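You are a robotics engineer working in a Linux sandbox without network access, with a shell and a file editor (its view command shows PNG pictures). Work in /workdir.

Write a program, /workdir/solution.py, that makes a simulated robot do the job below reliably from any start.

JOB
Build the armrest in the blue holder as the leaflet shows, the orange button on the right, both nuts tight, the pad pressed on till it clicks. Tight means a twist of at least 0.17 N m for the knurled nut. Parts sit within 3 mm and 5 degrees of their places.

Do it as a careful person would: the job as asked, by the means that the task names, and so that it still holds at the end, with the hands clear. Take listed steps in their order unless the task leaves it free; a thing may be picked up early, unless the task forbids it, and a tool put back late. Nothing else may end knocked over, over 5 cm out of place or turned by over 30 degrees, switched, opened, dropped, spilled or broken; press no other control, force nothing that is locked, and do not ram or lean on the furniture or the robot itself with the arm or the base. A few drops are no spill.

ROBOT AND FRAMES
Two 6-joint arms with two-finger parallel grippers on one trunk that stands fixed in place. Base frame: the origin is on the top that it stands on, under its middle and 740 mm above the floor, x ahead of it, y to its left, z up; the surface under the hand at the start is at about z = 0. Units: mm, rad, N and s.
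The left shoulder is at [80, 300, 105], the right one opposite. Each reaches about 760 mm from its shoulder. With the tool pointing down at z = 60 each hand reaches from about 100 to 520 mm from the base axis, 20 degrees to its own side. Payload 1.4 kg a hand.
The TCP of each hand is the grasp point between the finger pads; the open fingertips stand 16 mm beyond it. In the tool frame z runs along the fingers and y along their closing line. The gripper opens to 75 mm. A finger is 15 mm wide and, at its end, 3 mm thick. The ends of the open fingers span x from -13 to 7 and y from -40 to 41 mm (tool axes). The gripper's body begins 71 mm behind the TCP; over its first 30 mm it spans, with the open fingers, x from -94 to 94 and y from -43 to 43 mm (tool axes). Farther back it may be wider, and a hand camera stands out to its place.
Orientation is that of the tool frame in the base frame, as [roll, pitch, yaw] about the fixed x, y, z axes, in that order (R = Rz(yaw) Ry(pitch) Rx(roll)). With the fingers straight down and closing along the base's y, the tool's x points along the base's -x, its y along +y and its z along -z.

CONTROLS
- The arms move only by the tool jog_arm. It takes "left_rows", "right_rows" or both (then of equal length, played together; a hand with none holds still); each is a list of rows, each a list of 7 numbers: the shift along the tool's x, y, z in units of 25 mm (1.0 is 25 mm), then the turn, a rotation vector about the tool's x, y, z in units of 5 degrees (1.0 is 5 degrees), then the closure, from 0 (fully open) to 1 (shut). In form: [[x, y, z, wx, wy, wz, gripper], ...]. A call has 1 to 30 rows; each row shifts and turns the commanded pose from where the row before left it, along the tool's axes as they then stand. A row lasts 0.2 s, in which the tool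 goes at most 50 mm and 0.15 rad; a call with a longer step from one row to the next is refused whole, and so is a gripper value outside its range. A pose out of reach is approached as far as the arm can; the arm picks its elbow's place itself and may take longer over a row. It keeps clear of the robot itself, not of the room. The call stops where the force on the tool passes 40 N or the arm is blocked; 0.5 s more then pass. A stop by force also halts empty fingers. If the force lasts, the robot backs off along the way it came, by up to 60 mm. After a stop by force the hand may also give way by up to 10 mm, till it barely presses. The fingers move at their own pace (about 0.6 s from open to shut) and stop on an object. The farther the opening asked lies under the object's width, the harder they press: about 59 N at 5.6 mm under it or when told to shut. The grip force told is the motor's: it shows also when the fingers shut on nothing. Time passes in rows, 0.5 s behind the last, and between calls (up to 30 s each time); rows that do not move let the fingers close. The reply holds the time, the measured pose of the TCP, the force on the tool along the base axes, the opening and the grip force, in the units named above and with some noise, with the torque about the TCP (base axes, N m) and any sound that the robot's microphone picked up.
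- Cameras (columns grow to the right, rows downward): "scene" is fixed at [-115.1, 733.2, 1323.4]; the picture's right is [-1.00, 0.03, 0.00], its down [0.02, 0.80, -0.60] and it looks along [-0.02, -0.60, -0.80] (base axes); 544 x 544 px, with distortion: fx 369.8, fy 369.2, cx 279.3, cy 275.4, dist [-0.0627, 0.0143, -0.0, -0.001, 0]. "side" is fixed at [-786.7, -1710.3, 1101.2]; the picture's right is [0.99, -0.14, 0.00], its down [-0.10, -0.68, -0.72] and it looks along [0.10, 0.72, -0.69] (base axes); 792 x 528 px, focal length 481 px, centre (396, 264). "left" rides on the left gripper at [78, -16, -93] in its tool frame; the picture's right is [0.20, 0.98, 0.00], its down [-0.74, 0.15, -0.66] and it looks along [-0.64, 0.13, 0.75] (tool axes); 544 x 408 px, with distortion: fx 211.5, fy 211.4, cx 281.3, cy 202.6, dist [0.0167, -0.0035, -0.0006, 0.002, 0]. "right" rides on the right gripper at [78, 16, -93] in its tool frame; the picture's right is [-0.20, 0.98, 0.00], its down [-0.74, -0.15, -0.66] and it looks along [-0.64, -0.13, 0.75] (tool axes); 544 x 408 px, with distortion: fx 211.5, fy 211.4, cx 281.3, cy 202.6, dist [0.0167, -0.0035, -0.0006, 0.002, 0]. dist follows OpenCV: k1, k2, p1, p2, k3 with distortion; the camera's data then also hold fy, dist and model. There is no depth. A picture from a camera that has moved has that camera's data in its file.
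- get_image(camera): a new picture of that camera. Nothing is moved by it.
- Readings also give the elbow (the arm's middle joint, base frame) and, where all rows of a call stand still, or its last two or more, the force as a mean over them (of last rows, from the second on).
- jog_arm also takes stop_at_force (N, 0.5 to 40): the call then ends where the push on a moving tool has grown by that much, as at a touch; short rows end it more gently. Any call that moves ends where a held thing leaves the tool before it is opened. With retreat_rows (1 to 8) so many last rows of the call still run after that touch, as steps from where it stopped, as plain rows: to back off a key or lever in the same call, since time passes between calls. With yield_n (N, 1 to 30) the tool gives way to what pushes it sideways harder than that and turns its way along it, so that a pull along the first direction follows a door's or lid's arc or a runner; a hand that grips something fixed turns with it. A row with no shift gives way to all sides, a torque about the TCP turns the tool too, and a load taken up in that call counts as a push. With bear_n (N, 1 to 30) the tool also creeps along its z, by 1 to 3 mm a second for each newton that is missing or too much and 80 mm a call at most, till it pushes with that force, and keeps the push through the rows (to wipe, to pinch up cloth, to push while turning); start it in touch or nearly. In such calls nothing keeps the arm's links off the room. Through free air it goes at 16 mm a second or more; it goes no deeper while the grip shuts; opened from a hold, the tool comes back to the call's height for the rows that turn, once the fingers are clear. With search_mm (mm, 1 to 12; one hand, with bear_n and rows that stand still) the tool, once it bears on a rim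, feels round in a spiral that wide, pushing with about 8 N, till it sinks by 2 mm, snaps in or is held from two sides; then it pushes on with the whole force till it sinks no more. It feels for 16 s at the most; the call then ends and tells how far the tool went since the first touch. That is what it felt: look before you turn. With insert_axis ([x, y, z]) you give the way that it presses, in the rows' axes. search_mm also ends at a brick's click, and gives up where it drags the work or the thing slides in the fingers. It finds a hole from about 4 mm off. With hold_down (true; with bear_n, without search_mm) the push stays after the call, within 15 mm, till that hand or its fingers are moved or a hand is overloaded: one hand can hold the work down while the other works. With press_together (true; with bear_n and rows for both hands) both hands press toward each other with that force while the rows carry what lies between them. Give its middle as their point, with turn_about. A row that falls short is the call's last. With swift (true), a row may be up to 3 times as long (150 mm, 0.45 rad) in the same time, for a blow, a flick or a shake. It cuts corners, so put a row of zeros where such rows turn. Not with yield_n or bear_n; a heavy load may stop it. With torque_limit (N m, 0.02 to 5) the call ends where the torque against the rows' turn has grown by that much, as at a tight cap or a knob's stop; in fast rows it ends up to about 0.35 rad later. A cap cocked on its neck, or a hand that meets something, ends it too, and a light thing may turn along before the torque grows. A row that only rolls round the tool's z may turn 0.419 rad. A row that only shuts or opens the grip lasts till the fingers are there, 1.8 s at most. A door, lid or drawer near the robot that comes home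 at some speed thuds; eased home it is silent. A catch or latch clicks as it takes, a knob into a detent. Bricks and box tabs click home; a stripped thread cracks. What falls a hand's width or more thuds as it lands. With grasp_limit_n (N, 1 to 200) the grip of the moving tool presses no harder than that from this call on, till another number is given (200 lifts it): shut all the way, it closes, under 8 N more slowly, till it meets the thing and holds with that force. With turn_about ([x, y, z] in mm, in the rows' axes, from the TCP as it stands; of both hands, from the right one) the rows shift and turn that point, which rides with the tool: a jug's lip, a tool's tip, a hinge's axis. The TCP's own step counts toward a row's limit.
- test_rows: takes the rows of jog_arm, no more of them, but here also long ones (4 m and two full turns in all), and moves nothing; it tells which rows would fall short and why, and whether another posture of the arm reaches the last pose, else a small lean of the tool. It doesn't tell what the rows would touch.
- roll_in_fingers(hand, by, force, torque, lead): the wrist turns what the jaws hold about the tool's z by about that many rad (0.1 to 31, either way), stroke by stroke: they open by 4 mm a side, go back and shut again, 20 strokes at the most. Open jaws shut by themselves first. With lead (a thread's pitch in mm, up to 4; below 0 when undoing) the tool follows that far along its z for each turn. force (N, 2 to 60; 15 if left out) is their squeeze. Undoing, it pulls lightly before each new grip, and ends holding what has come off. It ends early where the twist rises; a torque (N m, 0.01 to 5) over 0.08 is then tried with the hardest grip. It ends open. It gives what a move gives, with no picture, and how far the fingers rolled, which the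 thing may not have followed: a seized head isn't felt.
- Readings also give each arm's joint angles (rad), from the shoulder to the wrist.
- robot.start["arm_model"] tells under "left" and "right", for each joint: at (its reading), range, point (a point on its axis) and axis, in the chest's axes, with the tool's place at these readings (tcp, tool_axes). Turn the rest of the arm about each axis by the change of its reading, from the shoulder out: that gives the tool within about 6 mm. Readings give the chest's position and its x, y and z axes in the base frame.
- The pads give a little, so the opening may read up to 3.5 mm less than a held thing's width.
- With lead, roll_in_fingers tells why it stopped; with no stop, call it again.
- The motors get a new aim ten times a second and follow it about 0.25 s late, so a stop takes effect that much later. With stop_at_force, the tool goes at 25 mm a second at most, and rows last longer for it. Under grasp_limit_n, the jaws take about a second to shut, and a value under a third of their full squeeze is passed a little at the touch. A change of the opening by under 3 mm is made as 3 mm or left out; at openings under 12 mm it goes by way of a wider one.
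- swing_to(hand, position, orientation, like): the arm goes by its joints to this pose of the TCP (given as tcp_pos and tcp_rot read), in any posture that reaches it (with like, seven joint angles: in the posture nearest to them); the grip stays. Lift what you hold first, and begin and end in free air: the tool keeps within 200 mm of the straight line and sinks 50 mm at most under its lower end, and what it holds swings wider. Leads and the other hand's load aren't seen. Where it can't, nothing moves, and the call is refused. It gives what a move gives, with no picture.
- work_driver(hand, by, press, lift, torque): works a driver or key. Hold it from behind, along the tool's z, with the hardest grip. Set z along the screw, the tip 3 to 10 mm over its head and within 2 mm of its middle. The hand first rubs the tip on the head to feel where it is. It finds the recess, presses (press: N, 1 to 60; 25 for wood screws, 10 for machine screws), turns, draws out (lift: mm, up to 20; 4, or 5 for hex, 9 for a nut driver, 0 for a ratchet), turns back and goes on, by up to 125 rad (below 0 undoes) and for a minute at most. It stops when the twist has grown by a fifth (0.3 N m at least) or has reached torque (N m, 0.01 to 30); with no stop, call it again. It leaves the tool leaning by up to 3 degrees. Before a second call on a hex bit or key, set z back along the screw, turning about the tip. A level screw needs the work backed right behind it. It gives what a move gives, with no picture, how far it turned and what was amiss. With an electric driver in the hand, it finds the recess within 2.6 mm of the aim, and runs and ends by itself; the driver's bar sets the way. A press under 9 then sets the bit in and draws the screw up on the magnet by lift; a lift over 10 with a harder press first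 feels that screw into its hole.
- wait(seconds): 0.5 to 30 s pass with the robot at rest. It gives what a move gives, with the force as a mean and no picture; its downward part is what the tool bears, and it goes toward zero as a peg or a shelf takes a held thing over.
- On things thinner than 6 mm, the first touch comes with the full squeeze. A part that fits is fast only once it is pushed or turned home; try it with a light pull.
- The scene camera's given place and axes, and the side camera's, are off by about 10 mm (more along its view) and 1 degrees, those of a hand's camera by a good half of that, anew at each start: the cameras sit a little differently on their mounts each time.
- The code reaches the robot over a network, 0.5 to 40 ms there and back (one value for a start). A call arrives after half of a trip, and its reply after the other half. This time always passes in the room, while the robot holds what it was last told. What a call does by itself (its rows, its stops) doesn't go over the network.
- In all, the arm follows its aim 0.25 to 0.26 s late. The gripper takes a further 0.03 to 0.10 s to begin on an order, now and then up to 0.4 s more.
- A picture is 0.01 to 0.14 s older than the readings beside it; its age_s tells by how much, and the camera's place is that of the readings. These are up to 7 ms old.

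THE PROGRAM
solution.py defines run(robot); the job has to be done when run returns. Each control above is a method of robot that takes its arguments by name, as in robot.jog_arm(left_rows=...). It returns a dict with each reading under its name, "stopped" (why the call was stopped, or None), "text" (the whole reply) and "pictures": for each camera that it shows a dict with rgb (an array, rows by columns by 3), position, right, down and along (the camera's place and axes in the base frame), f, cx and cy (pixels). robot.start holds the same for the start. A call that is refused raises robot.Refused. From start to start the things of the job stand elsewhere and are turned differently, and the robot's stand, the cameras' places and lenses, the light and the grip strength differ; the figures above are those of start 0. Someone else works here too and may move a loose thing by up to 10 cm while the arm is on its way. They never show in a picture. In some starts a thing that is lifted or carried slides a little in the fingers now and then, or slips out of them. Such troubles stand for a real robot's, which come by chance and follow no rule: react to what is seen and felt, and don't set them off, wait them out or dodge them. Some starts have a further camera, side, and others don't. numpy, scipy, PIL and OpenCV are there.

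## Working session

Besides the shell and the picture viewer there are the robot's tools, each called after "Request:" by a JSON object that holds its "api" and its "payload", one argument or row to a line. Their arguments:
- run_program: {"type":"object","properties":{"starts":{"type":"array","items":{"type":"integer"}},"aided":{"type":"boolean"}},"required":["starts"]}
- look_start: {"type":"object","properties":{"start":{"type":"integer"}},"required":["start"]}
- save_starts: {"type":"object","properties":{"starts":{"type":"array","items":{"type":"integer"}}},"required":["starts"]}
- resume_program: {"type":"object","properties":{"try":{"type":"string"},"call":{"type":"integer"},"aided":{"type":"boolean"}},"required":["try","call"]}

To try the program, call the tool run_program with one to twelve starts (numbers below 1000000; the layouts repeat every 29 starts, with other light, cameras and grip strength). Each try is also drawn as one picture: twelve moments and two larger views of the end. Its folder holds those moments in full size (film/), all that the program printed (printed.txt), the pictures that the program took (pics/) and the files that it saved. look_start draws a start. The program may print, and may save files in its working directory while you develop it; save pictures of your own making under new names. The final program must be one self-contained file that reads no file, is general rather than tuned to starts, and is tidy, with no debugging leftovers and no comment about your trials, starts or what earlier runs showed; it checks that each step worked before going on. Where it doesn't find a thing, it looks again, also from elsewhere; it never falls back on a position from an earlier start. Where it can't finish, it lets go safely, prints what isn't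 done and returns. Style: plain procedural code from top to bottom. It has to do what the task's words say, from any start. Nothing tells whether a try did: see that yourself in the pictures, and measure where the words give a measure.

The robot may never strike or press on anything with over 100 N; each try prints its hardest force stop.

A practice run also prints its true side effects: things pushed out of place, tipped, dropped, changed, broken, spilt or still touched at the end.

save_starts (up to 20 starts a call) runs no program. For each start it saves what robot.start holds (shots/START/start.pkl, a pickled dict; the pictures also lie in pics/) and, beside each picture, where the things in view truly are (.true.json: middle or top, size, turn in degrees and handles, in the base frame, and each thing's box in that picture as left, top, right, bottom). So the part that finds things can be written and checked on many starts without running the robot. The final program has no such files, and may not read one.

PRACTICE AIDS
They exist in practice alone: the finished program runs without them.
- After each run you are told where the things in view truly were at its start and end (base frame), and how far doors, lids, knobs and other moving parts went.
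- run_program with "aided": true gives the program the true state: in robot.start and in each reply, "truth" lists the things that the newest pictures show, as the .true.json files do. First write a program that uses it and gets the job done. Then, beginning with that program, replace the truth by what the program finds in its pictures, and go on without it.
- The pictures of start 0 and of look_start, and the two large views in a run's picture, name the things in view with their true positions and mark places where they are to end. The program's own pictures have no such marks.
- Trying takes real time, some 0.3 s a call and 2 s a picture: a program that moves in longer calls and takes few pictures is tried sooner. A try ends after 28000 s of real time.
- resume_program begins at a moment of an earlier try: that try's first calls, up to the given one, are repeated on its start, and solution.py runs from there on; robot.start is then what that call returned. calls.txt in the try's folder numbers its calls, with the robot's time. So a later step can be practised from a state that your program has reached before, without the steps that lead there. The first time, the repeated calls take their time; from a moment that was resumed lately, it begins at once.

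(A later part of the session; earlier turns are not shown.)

```bash
cd /workdir; cat src/e_see.py
```

```text
# ---------------------------------------------------------------- pictures

OPPONENT = np.array([[.33, .34, .33], [.8, -.8, 0], [.4, .4, -.8]], np.float32)
FREE_ROWS = 275


def camera_place(picture):
    axes = np.array([picture["right"], picture["down"], picture["along"]], float).T
    return frame(picture["position"], Rotation.from_matrix(axes).as_matrix())


def stance_of(hand):
    """A record of how the arm stands; its drift is what the pictures add to the joint readings."""
    arm = state.arms[hand]
    if arm.stance is None or abs(arm.stance.motors - arm.motors).max() > .0015 or abs(arm.stance.opening - arm.opening) > 1:
        near = arm.stance is not None and abs(arm.stance.motors - arm.motors).max() < .15
        arm.stance = SimpleNamespace(hand=hand, motors=arm.motors, way=arm.way, opening=arm.opening, burden=arm.burden,
                                     drift=arm.stance.drift if near else np.zeros(6))
    return arm.stance


def place_shot(shot):
    """Works out where the tools and the camera were when the picture was taken."""
    for stance in shot.stances.values():
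        stance.q = true_angles(stance.hand, stance.motors, stance.way, stance.burden)
        stance.pose = nudged(linkage(stance.hand, stance.q)[2], stance.drift)
    arm = state.arms[shot.hand]
    shot.pose = shot.stances[shot.hand].pose @ nudged(arm.mount, arm.errors[MOUNT])
    return shot


def tones_of(rgb):
    """Brightness and two colour contrasts, with the grain smoothed."""
    return cv2.GaussianBlur(rgb.astype(np.float32) @ OPPONENT.T, (0, 0), .6)


def take(hand):
    """A picture from this hand's camera."""
    picture = state.robot.get_image(camera=hand)["pictures"][hand]
    arm = state.arms[hand]
    arm.motors = solve_joints(hand, camera_place(picture) @ inverse(arm.mount), as_read=True)
    stance_of(hand).motors = arm.motors
    return place_shot(SimpleNamespace(
        hand=hand, rgb=picture["rgb"], stances={h: stance_of(h) for h in HANDS}, lens=arm.lens, dist=arm.dist, size=arm.size, maps={},
        tones=tones_of(picture["rgb"])))


def project(shot, points):
    """The pixels of points, and which of them lie in the usable part of the picture."""
    x, y, z = np.moveaxis((points - shot.pose[:3, 3]) @ shot.pose[:3, :3], -1, 0)
    x, y = x / np.maximum(z, 1), y / np.maximum(z, 1)
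    k1, k2, p1, p2, k3 = shot.dist
    r2 = np.minimum(x * x + y * y, 3.5)
    gain = 1 + r2 * (k1 + r2 * (k2 + r2 * k3))
    u = shot.lens[0, 2] + shot.lens[0, 0] * (x * gain + 2 * p1 * x * y + p2 * (r2 + 2 * x * x))
    v = shot.lens[1, 2] + shot.lens[1, 1] * (y * gain + 2 * p2 * x * y + p1 * (r2 + 2 * y * y))
    return np.stack([u, v], -1), (z > 25) & (u > 3) & (u < shot.size[1] - 4) & (v > 3) & (v < FREE_ROWS)


def sample(image, pixels):
    """The image's values at rows of pixels."""
    return cv2.remap(image, pixels.astype(np.float32), None, cv2.INTER_LINEAR, borderMode=cv2.BORDER_REPLICATE)


def fingers(stance):
    return [SimpleNamespace(shape=FINGERS[side], pose=frame((0, side * stance.opening / 2, 0)), hand=stance.hand)
            for side in (1, -1)]


def pose_in(shot, thing):
    return thing.pose if thing.hand is None else shot.stances[thing.hand].pose @ thing.pose


def hidden_by(shape, pose, eye, points, swell):
    """Which points the solid, grown by swell, hides from the eye."""
    eye, points = carry(inverse(pose), eye), carry(inverse(pose), points)
    hidden = np.zeros(len(points), bool)
    near = distance_to_sight(shape.middle[None], eye, points)[:, 0] < shape.reach + 3
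    for planes in shape.pieces if near.any() else ():
        start = points[near] @ planes[:, :3].T + planes[:, 3] - swell
        change = planes[:, :3] @ eye + planes[:, 3] - swell - start
        crossing = -start / np.where(abs(change) < 1e-9, 1e-9, change)
        hidden[near] |= (np.where(change < 0, crossing, 0).max(1).clip(0) <
                         np.where(change >= 0, crossing, 1).min(1).clip(None, 1))
    return hidden


def distance_to_sight(centres, eye, points):
    """The distances of the centres (columns) from the lines of sight to the points (rows)."""
    rays, centres = points - eye, centres - eye
    share = (rays @ centres.T / (rays ** 2).sum(1)[:, None]).clip(0, 1)
    return norm(centres - share[..., None] * rays[:, None])


def unhidden(shot, points, thing=None, others=None):
    """Which points of a thing the camera sees past the robot and the other things."""
    eye, far = shot.pose[:3, 3], shot.stances[OTHER[shot.hand]]
    seen = project(shot, points)[1]
    blockers = fingers(shot.stances[shot.hand]) + fingers(far) + list(state.things.values() if others is None else others)
    for other in blockers:
        if seen.any() and (thing is None or other.shape is not thing.shape or other.hand != thing.hand):
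            swell = 1.2 if other.hand else .3
            seen[seen] = ~hidden_by(other.shape, pose_in(shot, other), eye, points[seen], swell)
    centres, radii = arm_balls(far.hand, far.q, far.opening)
    bulk = np.vstack([np.c_[centres, radii][radii > 13]] + FIXTURES)
    seen[seen] = (distance_to_sight(bulk[:, :3], eye, points[seen]) > bulk[:, 3] * .85).all(1)
    return seen


def visible_edges(shot, thing, others=None):
    """The numbers of the thing's edge points that show in the picture, and which of them are on its outline."""
    shape, pose, eye = thing.shape, pose_in(shot, thing), shot.pose[:3, 3]
    sight = unit(carry(inverse(pose), eye) - shape.at)
    first, second = (shape.n1 * sight).sum(1) > 0, (shape.n2 * sight).sum(1) > 0
    index = np.flatnonzero(np.where(shape.sharp, first | second, first != second))
    points = carry(pose, shape.at[index])
    seen = unhidden(shot, points, thing, others)
    seen[seen] = ~hidden_by(shape, pose, eye, points[seen], -.35)
    index = index[seen]
    return index, ((first != second) | (shape.n1 == shape.n2).all(1))[index]


def busy_map(shot):
    """Where the picture is full of fine lines, as on a coil of wire."""
    if "busy" not in shot.maps:
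        slope = sum((cv2.Sobel(shot.tones, -1, *order, scale=1 / 8) ** 2).sum(-1) for order in ((1, 0), (0, 1)))
        slope /= (shot.tones[..., 0] + 60) ** 2
        wide, narrow = (cv2.getStructuringElement(cv2.MORPH_ELLIPSE, (size, size)) for size in (5, 3))
        shot.maps["busy"] = cv2.erode(cv2.morphologyEx(slope / (slope + .035 ** 2), cv2.MORPH_CLOSE, wide), narrow)
    return shot.maps["busy"]


def match_edges(shot, thing, index, reach):
    """Looks up to reach pixels across each edge point for the picture's edge."""
    shape, pose = thing.shape, pose_in(shot, thing)
    points = carry(pose, shape.at[index])
    pixels, *moved = project(shot, points + np.r_[np.zeros((1, 3)), np.eye(3) * .1][:, None])[0]
    motion = (np.stack(moved, -1) - pixels[..., None]) * 10
    along = (motion @ (shape.along[index] @ pose[:3, :3].T)[..., None])[..., 0]
    size = np.minimum(norm(along) * shape.length[index], 6) / 6
    along = unit(along)
    across = along[:, ::-1] * (1, -1)
    steps = np.arange(-2 * reach - 3, 2 * reach + 4) / 2
    line = pixels[:, None] + steps[:, None] * across[:, None]
    image = busy_map(shot) if shape.coiled else shot.tones
    before, middle, after = (sample(image, line + side * along[:, None]) for side in (-1.2, 0, 1.2))
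    profile = (before + middle + after) / 3
    if shape.coiled:
        outward = np.sign((across * (pixels - project(shot, carry(pose, shape.middle))[0])).sum(1))
        contrast, level = (profile[:, :-2] - profile[:, 2:]) * outward[:, None], 4.
    else:
        contrast = norm(profile[:, 2:] - profile[:, :-2]) - .2 * norm(after - before)[:, 1:-1]
        level = profile[:, 2:-2, 0] + 60
    low, peak, high = contrast[:, :-2], contrast[:, 1:-1], contrast[:, 2:]
    offsets = steps[2:-2] + .25 * (low - high) / np.minimum(low - 2 * peak + high, -1e-6)
    strength = np.where((peak >= low) & (peak > high), peak.clip(0), 0) / level
    belief = strength ** 2 / (strength ** 2 + .028 ** 2)
    best = np.arange(len(index)), (belief * np.exp(-2 * (steps[2:-2] / (reach + .5)) ** 2)).argmax(1)
    return SimpleNamespace(points=points, pixels=pixels, pull=(across[:, None] @ motion)[:, 0], size=size,
                           offset=offsets[best].clip(-reach - 1, reach + 1), belief=belief[best])


def support(shots, thing, others=None):
    """The share of the thing's visible outline that the pictures bear out, and that outline's length in pixels."""
    good = total = 0.
    for shot in shots:
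        index, outline = visible_edges(shot, thing, others)
        if outline.any():
            match = match_edges(shot, thing, index[outline], 2)
            good += match.size @ (match.belief * np.exp(-match.offset ** 2 / 2.5))
            total += match.size.sum()
    return good / max(total, 1e-6), total * 6


def about(point, R=np.eye(3)):
    """Turns a nudge about the point, given in the axes R, into a twist about the base's origin."""
    M = np.kron(np.eye(2), R)
    M[:3, 3:] = np.cross(point, R.T).T
    return M


def fit(shots, things, spreads, reaches=(8, 5, 3, 2, 2), drift=(.7, .15), calibrate=False, others=None):
    """Moves the things' edge models onto the pictures; spreads tell how far (mm, degrees) each pose may be off."""
    stances = list({id(s): s for shot in shots for s in shot.stances.values()}.values())
    blocks = {id(item): slice(6 * i, 6 * i + 6) for i, item in enumerate(list(things) + stances)}
    count = 6 * len(blocks)
    error_blocks = {hand: slice(count + 30 * i, count + 30 * i + 30) for i, hand in enumerate(HANDS)}
    units = np.repeat((1, DEG), 3)
    stiffness = np.concatenate([np.multiply(s, units) for s in spreads] + [np.repeat(drift, 3) * units] * len(stances)
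                               + [ERROR_SPREAD] * 2 * calibrate) ** -2.
    guesses = [thing.pose for thing in things]
    pairs = [(shot, thing) for shot in shots
             for thing in list(things) + (fingers(shot.stances[shot.hand]) if calibrate else [])]

    def tool_motion(stance):
        M = np.zeros((6, len(stiffness)))
        M[:, blocks[id(stance)]] = about(stance.pose[:3, 3])
        if calibrate:
            J, load = jacobian(stance.hand, stance.q, np.zeros(3)), own_weight(stance.hand, stance.motors, stance.burden)
            M[:, error_blocks[stance.hand]] = np.hstack([J, J * load, J * stance.way, 0 * J, about(FOOT[stance.hand])])
        return M

    for round_number, reach in enumerate(reaches):
        for shot in shots:
            place_shot(shot)
        if round_number in (0, len(reaches) - 2):
            edges = [visible_edges(shot, thing, others)[0] for shot, thing in pairs]
        motions = {id(stance): tool_motion(stance) for stance in stances}
        H = np.diag(stiffness)
        b = -stiffness * np.concatenate([gap(g, t.pose) for g, t in zip(guesses, things)] + [s.drift for s in stances]
                                        + [state.arms[hand].errors - USUAL_ERRORS for hand in HANDS] * calibrate)
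        for (shot, thing), index in zip(pairs, edges):
            if len(index) < 4:
                continue
            own, parent = shot.stances[shot.hand], shot.stances.get(thing.hand)
            M = (motions[id(parent)] if parent else 0) - motions[id(own)]
            if id(thing) in blocks:
                M[:, blocks[id(thing)]] = about(pose_in(shot, thing)[:3, 3], parent.pose[:3, :3] if parent else np.eye(3))
            if calibrate:
                M[:, error_blocks[shot.hand]][:, MOUNT] = -about(shot.pose[:3, 3], own.pose[:3, :3])
            match = match_edges(shot, thing, index, reach)
            width = max(reach / 2, 1.)
            weight = match.size * match.belief / (1 + (match.offset / width) ** 2) ** 2 / width
            weight *= 1 if id(thing) in blocks else .3
            J = np.c_[match.pull, np.cross(match.points, match.pull)]
            H += M.T @ (J.T * weight @ J) @ M
            b += M.T @ (J.T @ (weight * match.offset))
        step = np.linalg.solve(H, b)
        for thing in things:
            thing.pose = nudged(thing.pose, step[blocks[id(thing)]])
        for stance in stances:
            stance.drift = stance.drift + step[blocks[id(stance)]]
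        for hand in HANDS * calibrate:
            state.arms[hand].errors = state.arms[hand].errors + step[error_blocks[hand]]
    for shot in shots:
        place_shot(shot)
    return np.sqrt(np.diag(np.linalg.inv(H)))[:6 * len(things)].reshape(-1, 6) / units


def edge_maps(shot, blur):
    """For eight directions, how much more of an edge runs across them at each pixel than round about."""
    if blur not in shot.maps:
        tones = shot.tones[:FREE_ROWS + 5]
        dx, dy = (cv2.Sobel(tones, -1, *order, scale=1 / 8) / (tones[..., :1] + 60) for order in ((1, 0), (0, 1)))
        xx, xy, yy = (dx * dx).sum(-1), (dx * dy).sum(-1), (dy * dy).sum(-1)
        direction = np.arctan2(2 * xy, xx - yy)
        belief = (xx + yy) / (xx + yy + .028 ** 2)
        maps = [belief * np.cos(direction - np.float32(k * np.pi / 4)).clip(0) ** 2 for k in range(8)]
        shot.maps[blur] = np.array([blur * (cv2.GaussianBlur(m, (0, 0), blur) - cv2.GaussianBlur(m, (0, 0), 3 * blur))
                                    for m in maps], np.float16)
    return shot.maps[blur]


def edge_scores(shot, thing, index, poses, blur):
    """How well those edge points of the thing meet the picture's edges, for each of many poses."""
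    shape, parent = thing.shape, shot.stances[thing.hand].pose if thing.hand else np.eye(4)
    pixels, seen = project(shot, carry(parent @ poses, shape.at[index]))
    along = project(shot, carry(parent @ poses, shape.at[index] + shape.along[index]))[0] - pixels
    sector = np.round(np.arctan2(along[..., 0], -along[..., 1]) * 8 / np.pi).astype(int) % 8
    column, row = np.moveaxis(np.round(pixels).astype(int) * seen[..., None], -1, 0)
    return (edge_maps(shot, blur)[sector, row, column] * seen * np.minimum(norm(along) * shape.length[index], 6)).sum(-1)


def comb(shots, thing, spread, count=1500):
    """Tries many poses round the thing's own, ever more finely, and leaves it at the one that matches best."""
    edges = [visible_edges(shot, thing)[0] for shot in shots]
    edges = [index[::len(index) // 90 + 1] for index in edges]
    pivot = np.zeros(3) if thing.hand else carry(thing.pose, thing.shape.middle)
    spread, nudges = np.multiply(spread, np.repeat((1, DEG), 3)), np.zeros((1, 6))
    for blur, share, kept in ((3.5, 1, 25), (1.8, .25, 8), (1., .08, 1)):
        scatter = state.rng.normal(size=(count, 6)) * spread * share
        nudges = np.vstack([nudges, np.resize(nudges, (count, 6)) + scatter])
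        poses = frame(pivot + nudges[:, :3], Rotation.from_rotvec(nudges[:, 3:]).as_matrix()) @ shifted(thing.pose, -pivot)
        best = np.argsort(-sum(edge_scores(shot, thing, index, poses, blur) for shot, index in zip(shots, edges)))[:kept]
        nudges, count = nudges[best], 400
    thing.pose = poses[best[0]]


def recover(shots, thing, spread, wide_spread, good=.75):
    """Fits one thing; if the pictures bear that out poorly, combs a wider range. Returns the better support."""
    start = thing.pose
    fit(shots, [thing], [spread])
    best = support(shots, thing)[0], thing.pose
    for _ in range(2):
        if best[0] < good:
            thing.pose = start
            comb(shots, thing, wide_spread)
            fit(shots, [thing], [spread], reaches=(4, 3, 2, 2))
            best = max(best, (support(shots, thing)[0] - .03, thing.pose), key=lambda pair: pair[0])
    thing.pose = best[1]
    return best[0]
```

```bash
cd /workdir; cat src/g_plan.py src/h_steer.py src/i_handle.py src/j_nuts.py
```

```text
# ---------------------------------------------------------------- choosing grips

BACK_OFF = 42.


def opening_for(width):
    return min(width + 18, FULL_OPENING)


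def backed(T, by=BACK_OFF):
    """The tool drawn back along its fingers."""
    return shifted(T, -by * T[..., :3, 2])


def spun(shape, pose):
    """All poses in which the shape looks the same, along a new last batch axis."""
    return pose[..., None, :, :] @ frame(R=turn(2, np.arange(shape.spins) * 2 * np.pi / shape.spins))


def ease(room, radii):
    """The room round spheres as a share of what they should have: little for a fingertip, more for the bulk."""
    return (room / np.minimum(1 + .6 * radii, 12)).min(-1)


def grips(shape):
    """The ways to grip a shape: a hand, a site and the tool poses, in the shape's frame, that stay clear of it."""
    angles, found = np.arange(60) * np.pi / 30, []
    for hand, place in itertools.product(HANDS, shape.sites):
        R = np.concatenate([turn(2, (place.axis - 1) * np.pi / 2 + flip) @ turn(1, angles)
                            for flip in (0, np.pi)[:1 + (shape.spins == 1)]])
        holds, balls = frame(place.point - R @ (-1, 0, place.bite), R), hand_balls(hand, opening_for(place.width))
        centres = carry(np.array([holds, backed(holds, BACK_OFF / 2), backed(holds)]), balls[:, :3])
        clear = ease(depth(shape.pieces, centres) - balls[:, 3], balls[:, 3]).min(0)
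        found.append(SimpleNamespace(hand=hand, width=place.width, holds=holds[clear > .5],
                                     dislike=place.dislike + 1 / clear[clear > .5].clip(None, 1)))
    return found


def awkwardness(hand, poses, opening, things):
    """A cost for each path of tool poses (along the first axis); infinite if it is out of reach or not clear."""
    q = solve_joints(hand, poses)
    margin = joint_margin(hand, q).min(0)
    cost, able = np.full(margin.shape, np.inf), margin > .06
    if able.any():
        centres, radii = arm_balls(hand, q[:, able], opening)
        room = np.minimum(ease(room_to(things, centres, radii), radii),
                          robot_room(hand, centres, radii, PARKED) / 20).min(0)
        cost[able] = np.where(room > .45, 1 / room.clip(.1, 1.5) + .15 / margin[able].clip(None, .35), np.inf)
    return cost


def hold_costs(thing, grip, poses, rise, wanted=True):
    """The cost of each wanted hold for the thing at these poses and its likes, if it comes from or goes up by rise."""
    wanted = np.broadcast_to(wanted, len(grip.holds))
    tools = spun(thing.shape, poses)[..., None, :, :] @ grip.holds[wanted]
    path = np.array([tools, backed(tools, BACK_OFF / 2), backed(tools), shifted(tools, UP * rise / 2), shifted(tools, UP * rise)])
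    costs = np.full(tools.shape[:-3] + wanted.shape, np.inf)
    costs[..., wanted] = awkwardness(grip.hand, path, opening_for(grip.width), standing(thing))
    return costs


def cheapest(choices, takings, settings, goal):
    """The best move to the goal, from the costs of each grip's holds where the thing is taken and where it is set."""
    best = SimpleNamespace(cost=np.inf)
    for grip, taking, setting in zip(choices, takings, settings):
        costs = taking.min(0) + setting.min(0) + grip.dislike
        if len(costs) and costs.min() < best.cost:
            i = costs.argmin()
            best = SimpleNamespace(cost=costs[i], hand=grip.hand, width=grip.width, hold=grip.holds[i], goal=goal,
                                   spin=taking[:, i].argmin())
    return best


def free_spots(thing, count):
    """Random resting poses for the thing on free parts of the table."""
    rests = np.array(thing.shape.rests)
    like_now = (rests[:, 2, :3] @ thing.pose[2, :3]).argmax()
    kinds = state.rng.choice([0, 0, 0, like_now, state.rng.integers(len(rests))], 8 * count)
    places = state.rng.uniform((200, -420, 0), (480, 420, 0), (8 * count, 3))
    poses = frame(places, turn(2, state.rng.uniform(0, 2 * np.pi, 8 * count))) @ rests[kinds]
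    outlines = carry(poses, thing.shape.outline) + 30 * UP
    things = [SimpleNamespace(shape=other.shape, pose=shifted(other.pose, 30 * UP)) for other in standing(thing)]
    return poses[room_to(things, outlines, 0.).min(-1) > 25][:count]


def plan_move(thing, goal, rise):
    """How to take the thing to the goal, or else to a place on the table where it can be gripped anew."""
    choices = grips(thing.shape)
    takings = [hold_costs(thing, grip, thing.pose, 40) for grip in choices]
    settings = [hold_costs(thing, grip, goal, rise) for grip in choices]
    best = cheapest(choices, takings, settings, None)
    least = best.cost
    for _ in range(4):
        if least < 8.5 or (least < np.inf and best.goal is not None):
            break
        spots = free_spots(thing, 12 if thing.shape.spins == ROUND else 80)
        between = [hold_costs(thing, grip, spots, 40, np.isfinite(np.minimum(taking.min(0), setting.min(0))))
                   for grip, taking, setting in zip(choices, takings, settings)]
        for i, spot in enumerate(spots):
            there = [costs[i] for costs in between]
            move = cheapest(choices, takings, there, spot)
            total = move.cost + min(cheapest(choices, there, settings, None).cost, 40 - 10 * spot[2, 2]) - 2
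            if total < least:
                best, least = move, total
    if not np.isfinite(best.cost):
        raise Trouble(f"no hand can grip the {thing.name} where it is")
    return best


# ---------------------------------------------------------------- fine moves

JOINT_SETS = np.array(list(itertools.product((0., 1.), repeat=6)))[1:]


def glide(hand, by, about_point=None, step=9., **options):
    """Shifts and turns the tool by a nudge about a point, on a straight line."""
    arm = state.arms[hand]
    pivot = frame(arm.pose[:3, 3] if about_point is None else about_point)
    count = int(max(norm(by[:3]) / step, norm(by[3:]) / .09)) + 1
    poses = [nudged(pivot, by * (i + 1) / count) @ inverse(pivot) @ arm.pose for i in range(count)]
    q = solve_joints(hand, np.array(poses))
    if joint_margin(hand, q).min() < .02:
        raise Trouble(f"the {hand} arm cannot reach that far")
    return drive(hand, motor_angles(hand, q, arm.way), **options)


def trim(hand, by, point, tolerance, **options):
    """Makes a small nudge with those joints alone that get nearest to it, since each one lands a little off."""
    arm = state.arms[hand]
    J, wanted = jacobian(hand, arm.q, point) / tolerance[:, None], by / tolerance
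    chosen = J * JOINT_SETS[:, None]
    across = chosen.transpose(0, 2, 1)
    moves = np.linalg.solve(across @ chosen + np.eye(6) * 150, (across @ wanted)[..., None])[..., 0]
    costs = ((wanted - moves @ J.T) ** 2).sum(1) + JOINT_SETS @ ((J * LANDING_SPREAD) ** 2).sum(0)
    move = moves[costs.argmin()]
    slack = (np.sign(move) - arm.way) * abs(np.sign(move)) * arm.errors[SLACK]
    return drive(hand, (arm.motors + move - slack)[None], **options)


def steer(hand, goal, tolerance, tries=4):
    """Brings the tool to a pose close by, to within the tolerance (mm, rad) as far as the readings tell."""
    arm = state.arms[hand]
    for _ in range(tries):
        error = gap(arm.pose, goal)
        if (abs(error) < tolerance).all():
            return
        if glide(hand, error) if norm(error[:3]) > 7 else trim(hand, error, arm.pose[:3, 3], tolerance):
            raise Trouble(f"the {hand} hand met something")


def set_fingers(hand, opening, **options):
    """Opens or shuts the fingers; returns the width between them."""
    arm = state.arms[hand]
    arm.closure = float(np.clip(1 - opening / FULL_OPENING, 0, 1))
    play(hand, still(hand, 1), **options)
    return arm.opening


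def park(hand):
    """Takes the arm out of the way."""
    if abs(state.arms[hand].q - PARKED).max() > .15:
        travel(hand, PARKED)


# ---------------------------------------------------------------- watching

ON_TABLE, IN_HAND, ON_SEAT = (1.5, 1.5, .3, .2, .2, 2), (2.5, 1.5, 2.5, 2.5, 4, 2.5), (2, 2, 1, .8, .8, 1)
SLIP, LOOSE_ARM = (6, .3, 6, .5, 6, .5), (1.3, .35)


def virtual_shot(hand, q):
    """The picture, without its pixels, that the hand's camera would take from there."""
    arm = state.arms[hand]
    stance = SimpleNamespace(hand=hand, motors=motor_angles(hand, q), way=np.zeros(6), opening=arm.opening, burden=arm.burden,
                             drift=np.zeros(6))
    return place_shot(SimpleNamespace(hand=hand, stances={hand: stance, OTHER[hand]: stance_of(OTHER[hand])},
                                      lens=arm.lens, dist=arm.dist, size=arm.size))


def viewpoints(hand, target, distances, count=3000):
    """Random joint angles, clear of everything, from which the camera faces the target; and its way to the target."""
    arm, draw = state.arms[hand], state.rng.uniform
    R = pointing(np.arctan2(*(target - FOOT[hand])[1::-1]) + draw(-1.6, 1.6, count), draw(-10, 105, count) * DEG,
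                 draw(-1.9, 1.9, count))
    sight = unit(np.c_[draw(-.4, .4, count), draw(-.65, -.3, count), np.ones(count)]) @ arm.mount[:3, :3].T
    offset = arm.mount[:3, 3] + sight * draw(*distances, (count, 1))
    q = solve_joints(hand, frame(target - (R @ offset[..., None])[..., 0], R))
    able = np.flatnonzero(joint_margin(hand, q) > .05)[:250]
    able = able[travel_room(hand, q[able]) > 20] if len(able) else able
    return q[able], (R[able] @ (offset - arm.mount[:3, 3])[able, :, None])[..., 0]


def take_post(hand, thing, base, joint, tool_poses):
    """Puts this hand where its camera sees the joint from the side, clear of the other hand at those poses."""
    worker = state.arms[OTHER[hand]]
    centres, radii = arm_balls(worker.hand, solve_joints(worker.hand, np.array(tool_poses)), FULL_OPENING)
    swept = np.column_stack([centres[:, 1::2].reshape(-1, 3), np.tile(radii[1::2], len(centres))])
    outline = carry(np.array(tool_poses) @ thing.pose, thing.shape.outline).reshape(-1, 3)
    swept = np.vstack([swept[np.isfinite(swept[:, 0])], np.c_[outline, np.full(len(outline), 12)]])
    own_sight = unit(joint - (worker.pose @ worker.mount)[:3, 3])
    for distances in ((130, 200), (190, 300), (280, 420)):
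        q, sights = viewpoints(hand, joint, distances)
        clear = room_between(*arm_balls(hand, q, state.arms[hand].opening), swept) > 20 if len(q) else []
        q, sights = q[clear], sights[clear]
        sideways = norm(np.cross(unit(sights), own_sight)) + 2 * abs(np.cross(unit(sights), own_sight)[:, 2])
        worth = sideways * norm(sights[:, :2]) / norm(sights) ** 2
        ranked = []
        for i in np.argsort(-worth)[:14]:
            shot = virtual_shot(hand, q[i])
            seen = [part.shape.length[visible_edges(shot, part)[0]].sum() / part.shape.length.sum() for part in (thing, base)]
            ranked.append((worth[i] * np.prod(seen), i))
        for merit, i in sorted(ranked, reverse=True)[:3]:
            try:
                if merit > 0:
                    return travel(hand, q[i])
            except Trouble:
                continue
    return None


# ---------------------------------------------------------------- picking up and setting down

GRIP_TOLERANCE = np.array([1.5, 1.5, 1.2, .03, .03, .03])


def pick_up(thing, move):
    """Grips the thing as planned and lifts it."""
    hand, arm = move.hand, state.arms[move.hand]
    park(OTHER[hand])
    hold = spun(thing.shape, np.eye(4))[move.spin] @ move.hold
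    arm.closure = 1 - opening_for(move.width) / FULL_OPENING
    travel(hand, solve_joints(hand, backed(thing.pose @ hold)))
    for stand_off in (12, 0):
        shot = take(hand)
        fit([shot], [thing], [ON_TABLE])
        print("  pick", thing.name, np.array(support([shot], thing)), thing.pose[:3, 3])
        steer(hand, backed(thing.pose @ hold, stand_off), GRIP_TOLERANCE * (1 + stand_off / 6))
    width = set_fingers(hand, 0)
    print("  width", width, gap(arm.pose, thing.pose @ hold))
    if not move.width - 4.5 < width < move.width + 2:
        raise Trouble(f"the {thing.name} is not between the fingers")
    held = inverse(arm.pose) @ thing.pose
    thing.pose = shifted(inverse(hold), (held @ hold)[:3, 3] * (1, 0, 1))
    thing.hand, arm.load = hand, thing
    arm.burden = thing.shape.mass * np.r_[carry(thing.pose, thing.shape.centre), 1]
    arm.lag[-1], arm.lag_doubt[-1], arm.lag_doubt[:, -1], arm.lag_doubt[-1, -1] = 1, 0, 0, LAG_SPREAD[-1] ** 2
    glide(hand, np.r_[0, 0, 36, 0, 0, 0.])
    before = thing.pose
    print("  in hand", recover([take(hand)], thing, IN_HAND, SLIP), gap(before, thing.pose) / (1, 1, 1, DEG, DEG, DEG), arm.lag[-2:])


def let_go(hand, width):
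    """Opens the fingers round the held thing and draws them back."""
    arm = state.arms[hand]
    thing, arm.load, arm.burden = arm.load, None, np.zeros(4)
    drive(hand, arm.motors[None])
    thing.pose, thing.hand = arm.pose @ thing.pose, None
    set_fingers(hand, opening_for(width))
    glide(hand, gap(arm.pose, backed(arm.pose)), step=14)


def aim_for(hand, goal, rise):
    """Of the like poses of the held thing at the goal, the one that suits the arm best."""
    arm = state.arms[hand]
    goals = spun(arm.load.shape, goal)
    tools = goals @ inverse(arm.load.pose)
    costs = awkwardness(hand, np.array([tools, backed(tools), shifted(tools, UP * rise)]), arm.opening + 8, standing())
    if np.isfinite(costs.min()):
        return goals[costs.argmin()]
    return goals[joint_margin(hand, solve_joints(hand, np.array([tools, shifted(tools, UP * rise)]))).min(0).argmax()]


def set_on_table(hand, spot, width):
    """Lowers the held thing until the table bears it and lets go."""
    arm = state.arms[hand]
    thing, spot = arm.load, aim_for(hand, spot, 30)
    travel(hand, solve_joints(hand, shifted(spot, UP * 30) @ inverse(thing.pose)))
    recover([take(hand)], thing, IN_HAND, SLIP)
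    steer(hand, shifted(spot, UP * 5) @ inverse(thing.pose), GRIP_TOLERANCE * 1.5)
    glide(hand, gap(arm.pose, shifted(spot, UP * -3) @ inverse(thing.pose)), step=4, free=False)
    print("  on table", gap(arm.pose @ thing.pose, spot))
    let_go(hand, width)
    thing.pose = shifted(spot, (thing.pose - spot)[:3, 3] * (1, 1, 0))


def bring_over(hand, base, seat, entry, stop):
    """Takes the held thing to just above the base and posts the other hand to watch."""
    thing = state.arms[hand].load
    tools = [shifted(base.pose @ seat, UP * height) @ inverse(thing.pose) for height in (entry + 12, stop, 0)]
    travel(hand, solve_joints(hand, max((shifted(tools[0], UP * more) for more in (20, 10, 0)),
                                        key=lambda T: joint_margin(hand, solve_joints(hand, T)) > .05)))
    steer(hand, tools[0], GRIP_TOLERANCE * 3)
    take_post(OTHER[hand], thing, base, (base.pose @ seat)[:3, 3] + UP * entry, tools + [backed(tools[1])])
    measure(hand, base, seat, (8, 5, 3, 2, 2))


def measure(hand, base, seat, reaches=(5, 3, 2, 2)):
    """Looks with both cameras; returns the nudge that would seat the held thing, and where that thing is."""
    thing, shots = state.arms[hand].load, [take(h) for h in HANDS]
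    if not thing.shape.coiled and support([shots[HANDS.index(hand)]], thing)[0] < .6:
        recover(shots, thing, IN_HAND, SLIP)
    fit(shots, [thing, base], [np.multiply(IN_HAND, .5), ON_SEAT], drift=LOOSE_ARM, reaches=reaches)
    now = pose_in(shots[0], thing)
    error = gap(now, base.pose @ seat)
    print("  guide", thing.name, (error / (1, 1, 1, DEG, DEG, DEG)).round(1), [[float(round(support([s], t)[0], 2)) for s in shots] for t in (thing, base)], state.robot.n)
    return error, now[:3, 3]


def enter(hand, base, seat, entry, play_mm, depth):
    """Lines the held thing up above the point where it meets the base, and lowers it by depth beyond that point."""
    shape = state.arms[hand].load.shape
    tolerance = np.array([play_mm, play_mm, 2.5, .02, .02, .1 if shape.spins == ROUND else play_mm / shape.reach])
    for attempt in range(12):
        error, point = measure(hand, base, seat)
        ready = -error[2] < entry + 7 and (abs(error / tolerance)[[0, 1, 3, 4, 5]] < 1 + attempt / 8).all()
        error[2] += entry - depth if ready else entry + 3.5
        if trim(hand, error, point, tolerance, free=not ready and error[2] < 2.5):
            break
        if ready:
            return
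    raise Trouble(f"the {state.arms[hand].load.name} cannot be lined up")


def guide_on(hand, base, seat, entry, play_mm, stop=0.):
    """Guides the held thing onto the base; the two meet at entry mm above the seat, and it goes down to stop."""
    thing = state.arms[hand].load
    seat = inverse(base.pose) @ aim_for(hand, base.pose @ seat, entry + 12)
    bring_over(hand, base, seat, entry, stop)
    for _ in range(4):
        enter(hand, base, seat, entry, play_mm, min(7, entry - stop + 1))
        lowest, eased = np.inf, False
        for _ in range(10):
            error, point = measure(hand, base, seat)
            height = -error[2]
            if height > entry - 2.5 or norm(error[:2]) > 2 + play_mm + (entry - height) / 30:
                break
            if height < stop + 1.2 or stop + 4 > height > lowest - .5:
                return height
            askew = norm(error[3:5]) > .025 and not eased
            down = 0 if askew else min(height - stop + 3, 8 + (entry - height) * .6)
            lowest, eased = min(lowest, height), askew
            if glide(hand, np.r_[error[:2], -down, error[3:]], point, step=5, free=False):
                raise Trouble(f"the {thing.name} was stopped on its way down")
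        glide(hand, np.r_[UP * (entry + 4 - height), 0, 0, 0], free=False)
    raise Trouble(f"the {thing.name} does not go onto the {base.name}")


def fetch(thing, goal, rise):
    """Picks the thing up in a grip that suits the goal, putting it down in between if need be."""
    for _ in range(5):
        move = plan_move(thing, goal, rise)
        print("move", thing.name, move.hand, round(move.cost, 1), move.width, None if move.goal is None else move.goal[:3, 3], move.hold[2, :3])
        pick_up(thing, move)
        if move.goal is None:
            return move
        set_on_table(move.hand, move.goal, move.width)
    raise Trouble(f"no grip on the {thing.name} suits its seat")


# ---------------------------------------------------------------- tightening a nut

PITCH, THREAD_LENGTH, NUT_OPENING = 1., 6., 34.
FIRM_TWIST = .27


def plan_strokes(nut, place):
    """The hand and the hold, and the headings between which it can turn the nut farthest in one stroke."""
    headings, best = -np.arange(72) * 5 * DEG, SimpleNamespace(sweep=30 * DEG, hand=None)
    for hand, lean in itertools.product(HANDS, (38, 45, 52, 60)):
        R = pointing(0, lean * DEG)
        hold = frame(9 * UP - R @ (-1, 0, 11.5), R)
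        tools = frame(place + UP * (THREAD_LENGTH + 1), turn(2, headings)) @ hold
        paths = np.array([tools, shifted(tools, -THREAD_LENGTH * UP), backed(tools, 25)])
        able = np.isfinite(awkwardness(hand, paths, NUT_OPENING, standing(nut)))
        runs = np.argmin([np.roll(able, -i) for i in range(60)], 0)
        sweep = (runs.max() - 1) * 5 * DEG
        if sweep > best.sweep + 3 * DEG:
            best = SimpleNamespace(hand=hand, hold=hold, first=headings[runs.argmax()], sweep=sweep)
    if best.hand is None:
        raise Trouble("no hand can turn the nut")
    return best


def stroke(plan, centre, first, last, sink=0.):
    """Turns the hand about the nut between two shares of its sweep; returns the twist that the motors feel."""
    shares = np.linspace(first, last, int(abs(last - first) * plan.sweep / .12) + 2)[1:]
    places = centre - sink * UP * np.linspace(0, 1, len(shares) + 1)[1:, None]
    q = solve_joints(plan.hand, frame(places, turn(2, plan.first - shares * plan.sweep)) @ plan.hold)
    if joint_margin(plan.hand, q).min() < 0 or drive(plan.hand, motor_angles(plan.hand, q), free=last < first):
        raise Trouble("the hand was stopped while turning the nut")
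    return state.reading[plan.hand + "_ft_torque"][2]


def tighten(nut, place):
    """Runs the nut down its stud stroke by stroke until it resists firmly."""
    plan = plan_strokes(nut, place)
    hand, arm = plan.hand, state.arms[plan.hand]
    start = frame(R=turn(2, plan.first)) @ plan.hold
    park(OTHER[hand])
    arm.closure = 1 - NUT_OPENING / FULL_OPENING
    travel(hand, solve_joints(hand, backed(shifted(start, nut.pose[:3, 3]), 25)))
    fit([take(hand)], [nut], [(1.5, 1.5, .7, .5, .5, .1)])
    centre, turns, twists, near_end = nut.pose[:3, 3], 0., [], False
    for _ in range(int(10 * 2 * np.pi / plan.sweep)):
        steer(hand, shifted(start, centre), GRIP_TOLERANCE * 1.2)
        if not 18.5 < set_fingers(hand, 0) < 24:
            raise Trouble("the nut is not between the fingers")
        sink = PITCH * plan.sweep / (2 * np.pi) * (turns < THREAD_LENGTH / PITCH)
        shares = np.linspace(0, 1, 8 if near_end else 2)
        firm = False
        for first, last in zip(shares, shares[1:]):
            twists.append(stroke(plan, centre, first, last, sink + (turns < .7)))
            extra = twists[-1] - np.median(twists[:8])
            firm = near_end and extra > FIRM_TWIST
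            if firm:
                break
        across = arm.pose[:3, 1] * (1, 1, 0)
        centre = centre - sink * UP + .5 * across * ((carry(arm.pose @ inverse(plan.hold), np.zeros(3)) - centre) @ across)
        turns += last * plan.sweep / (2 * np.pi)
        near_end = extra > .09 or turns > THREAD_LENGTH / PITCH + .3
        print("  stroke", round(turns, 2), twists[-1], arm.opening, centre, state.robot.n)
        set_fingers(hand, NUT_OPENING)
        if firm:
            break
        stroke(plan, centre, 1, 0)
    glide(hand, gap(arm.pose, backed(arm.pose, 25)), step=14)
    nut.pose = frame(centre)
    if not firm:
        raise Trouble("the nut does not get tight")
```

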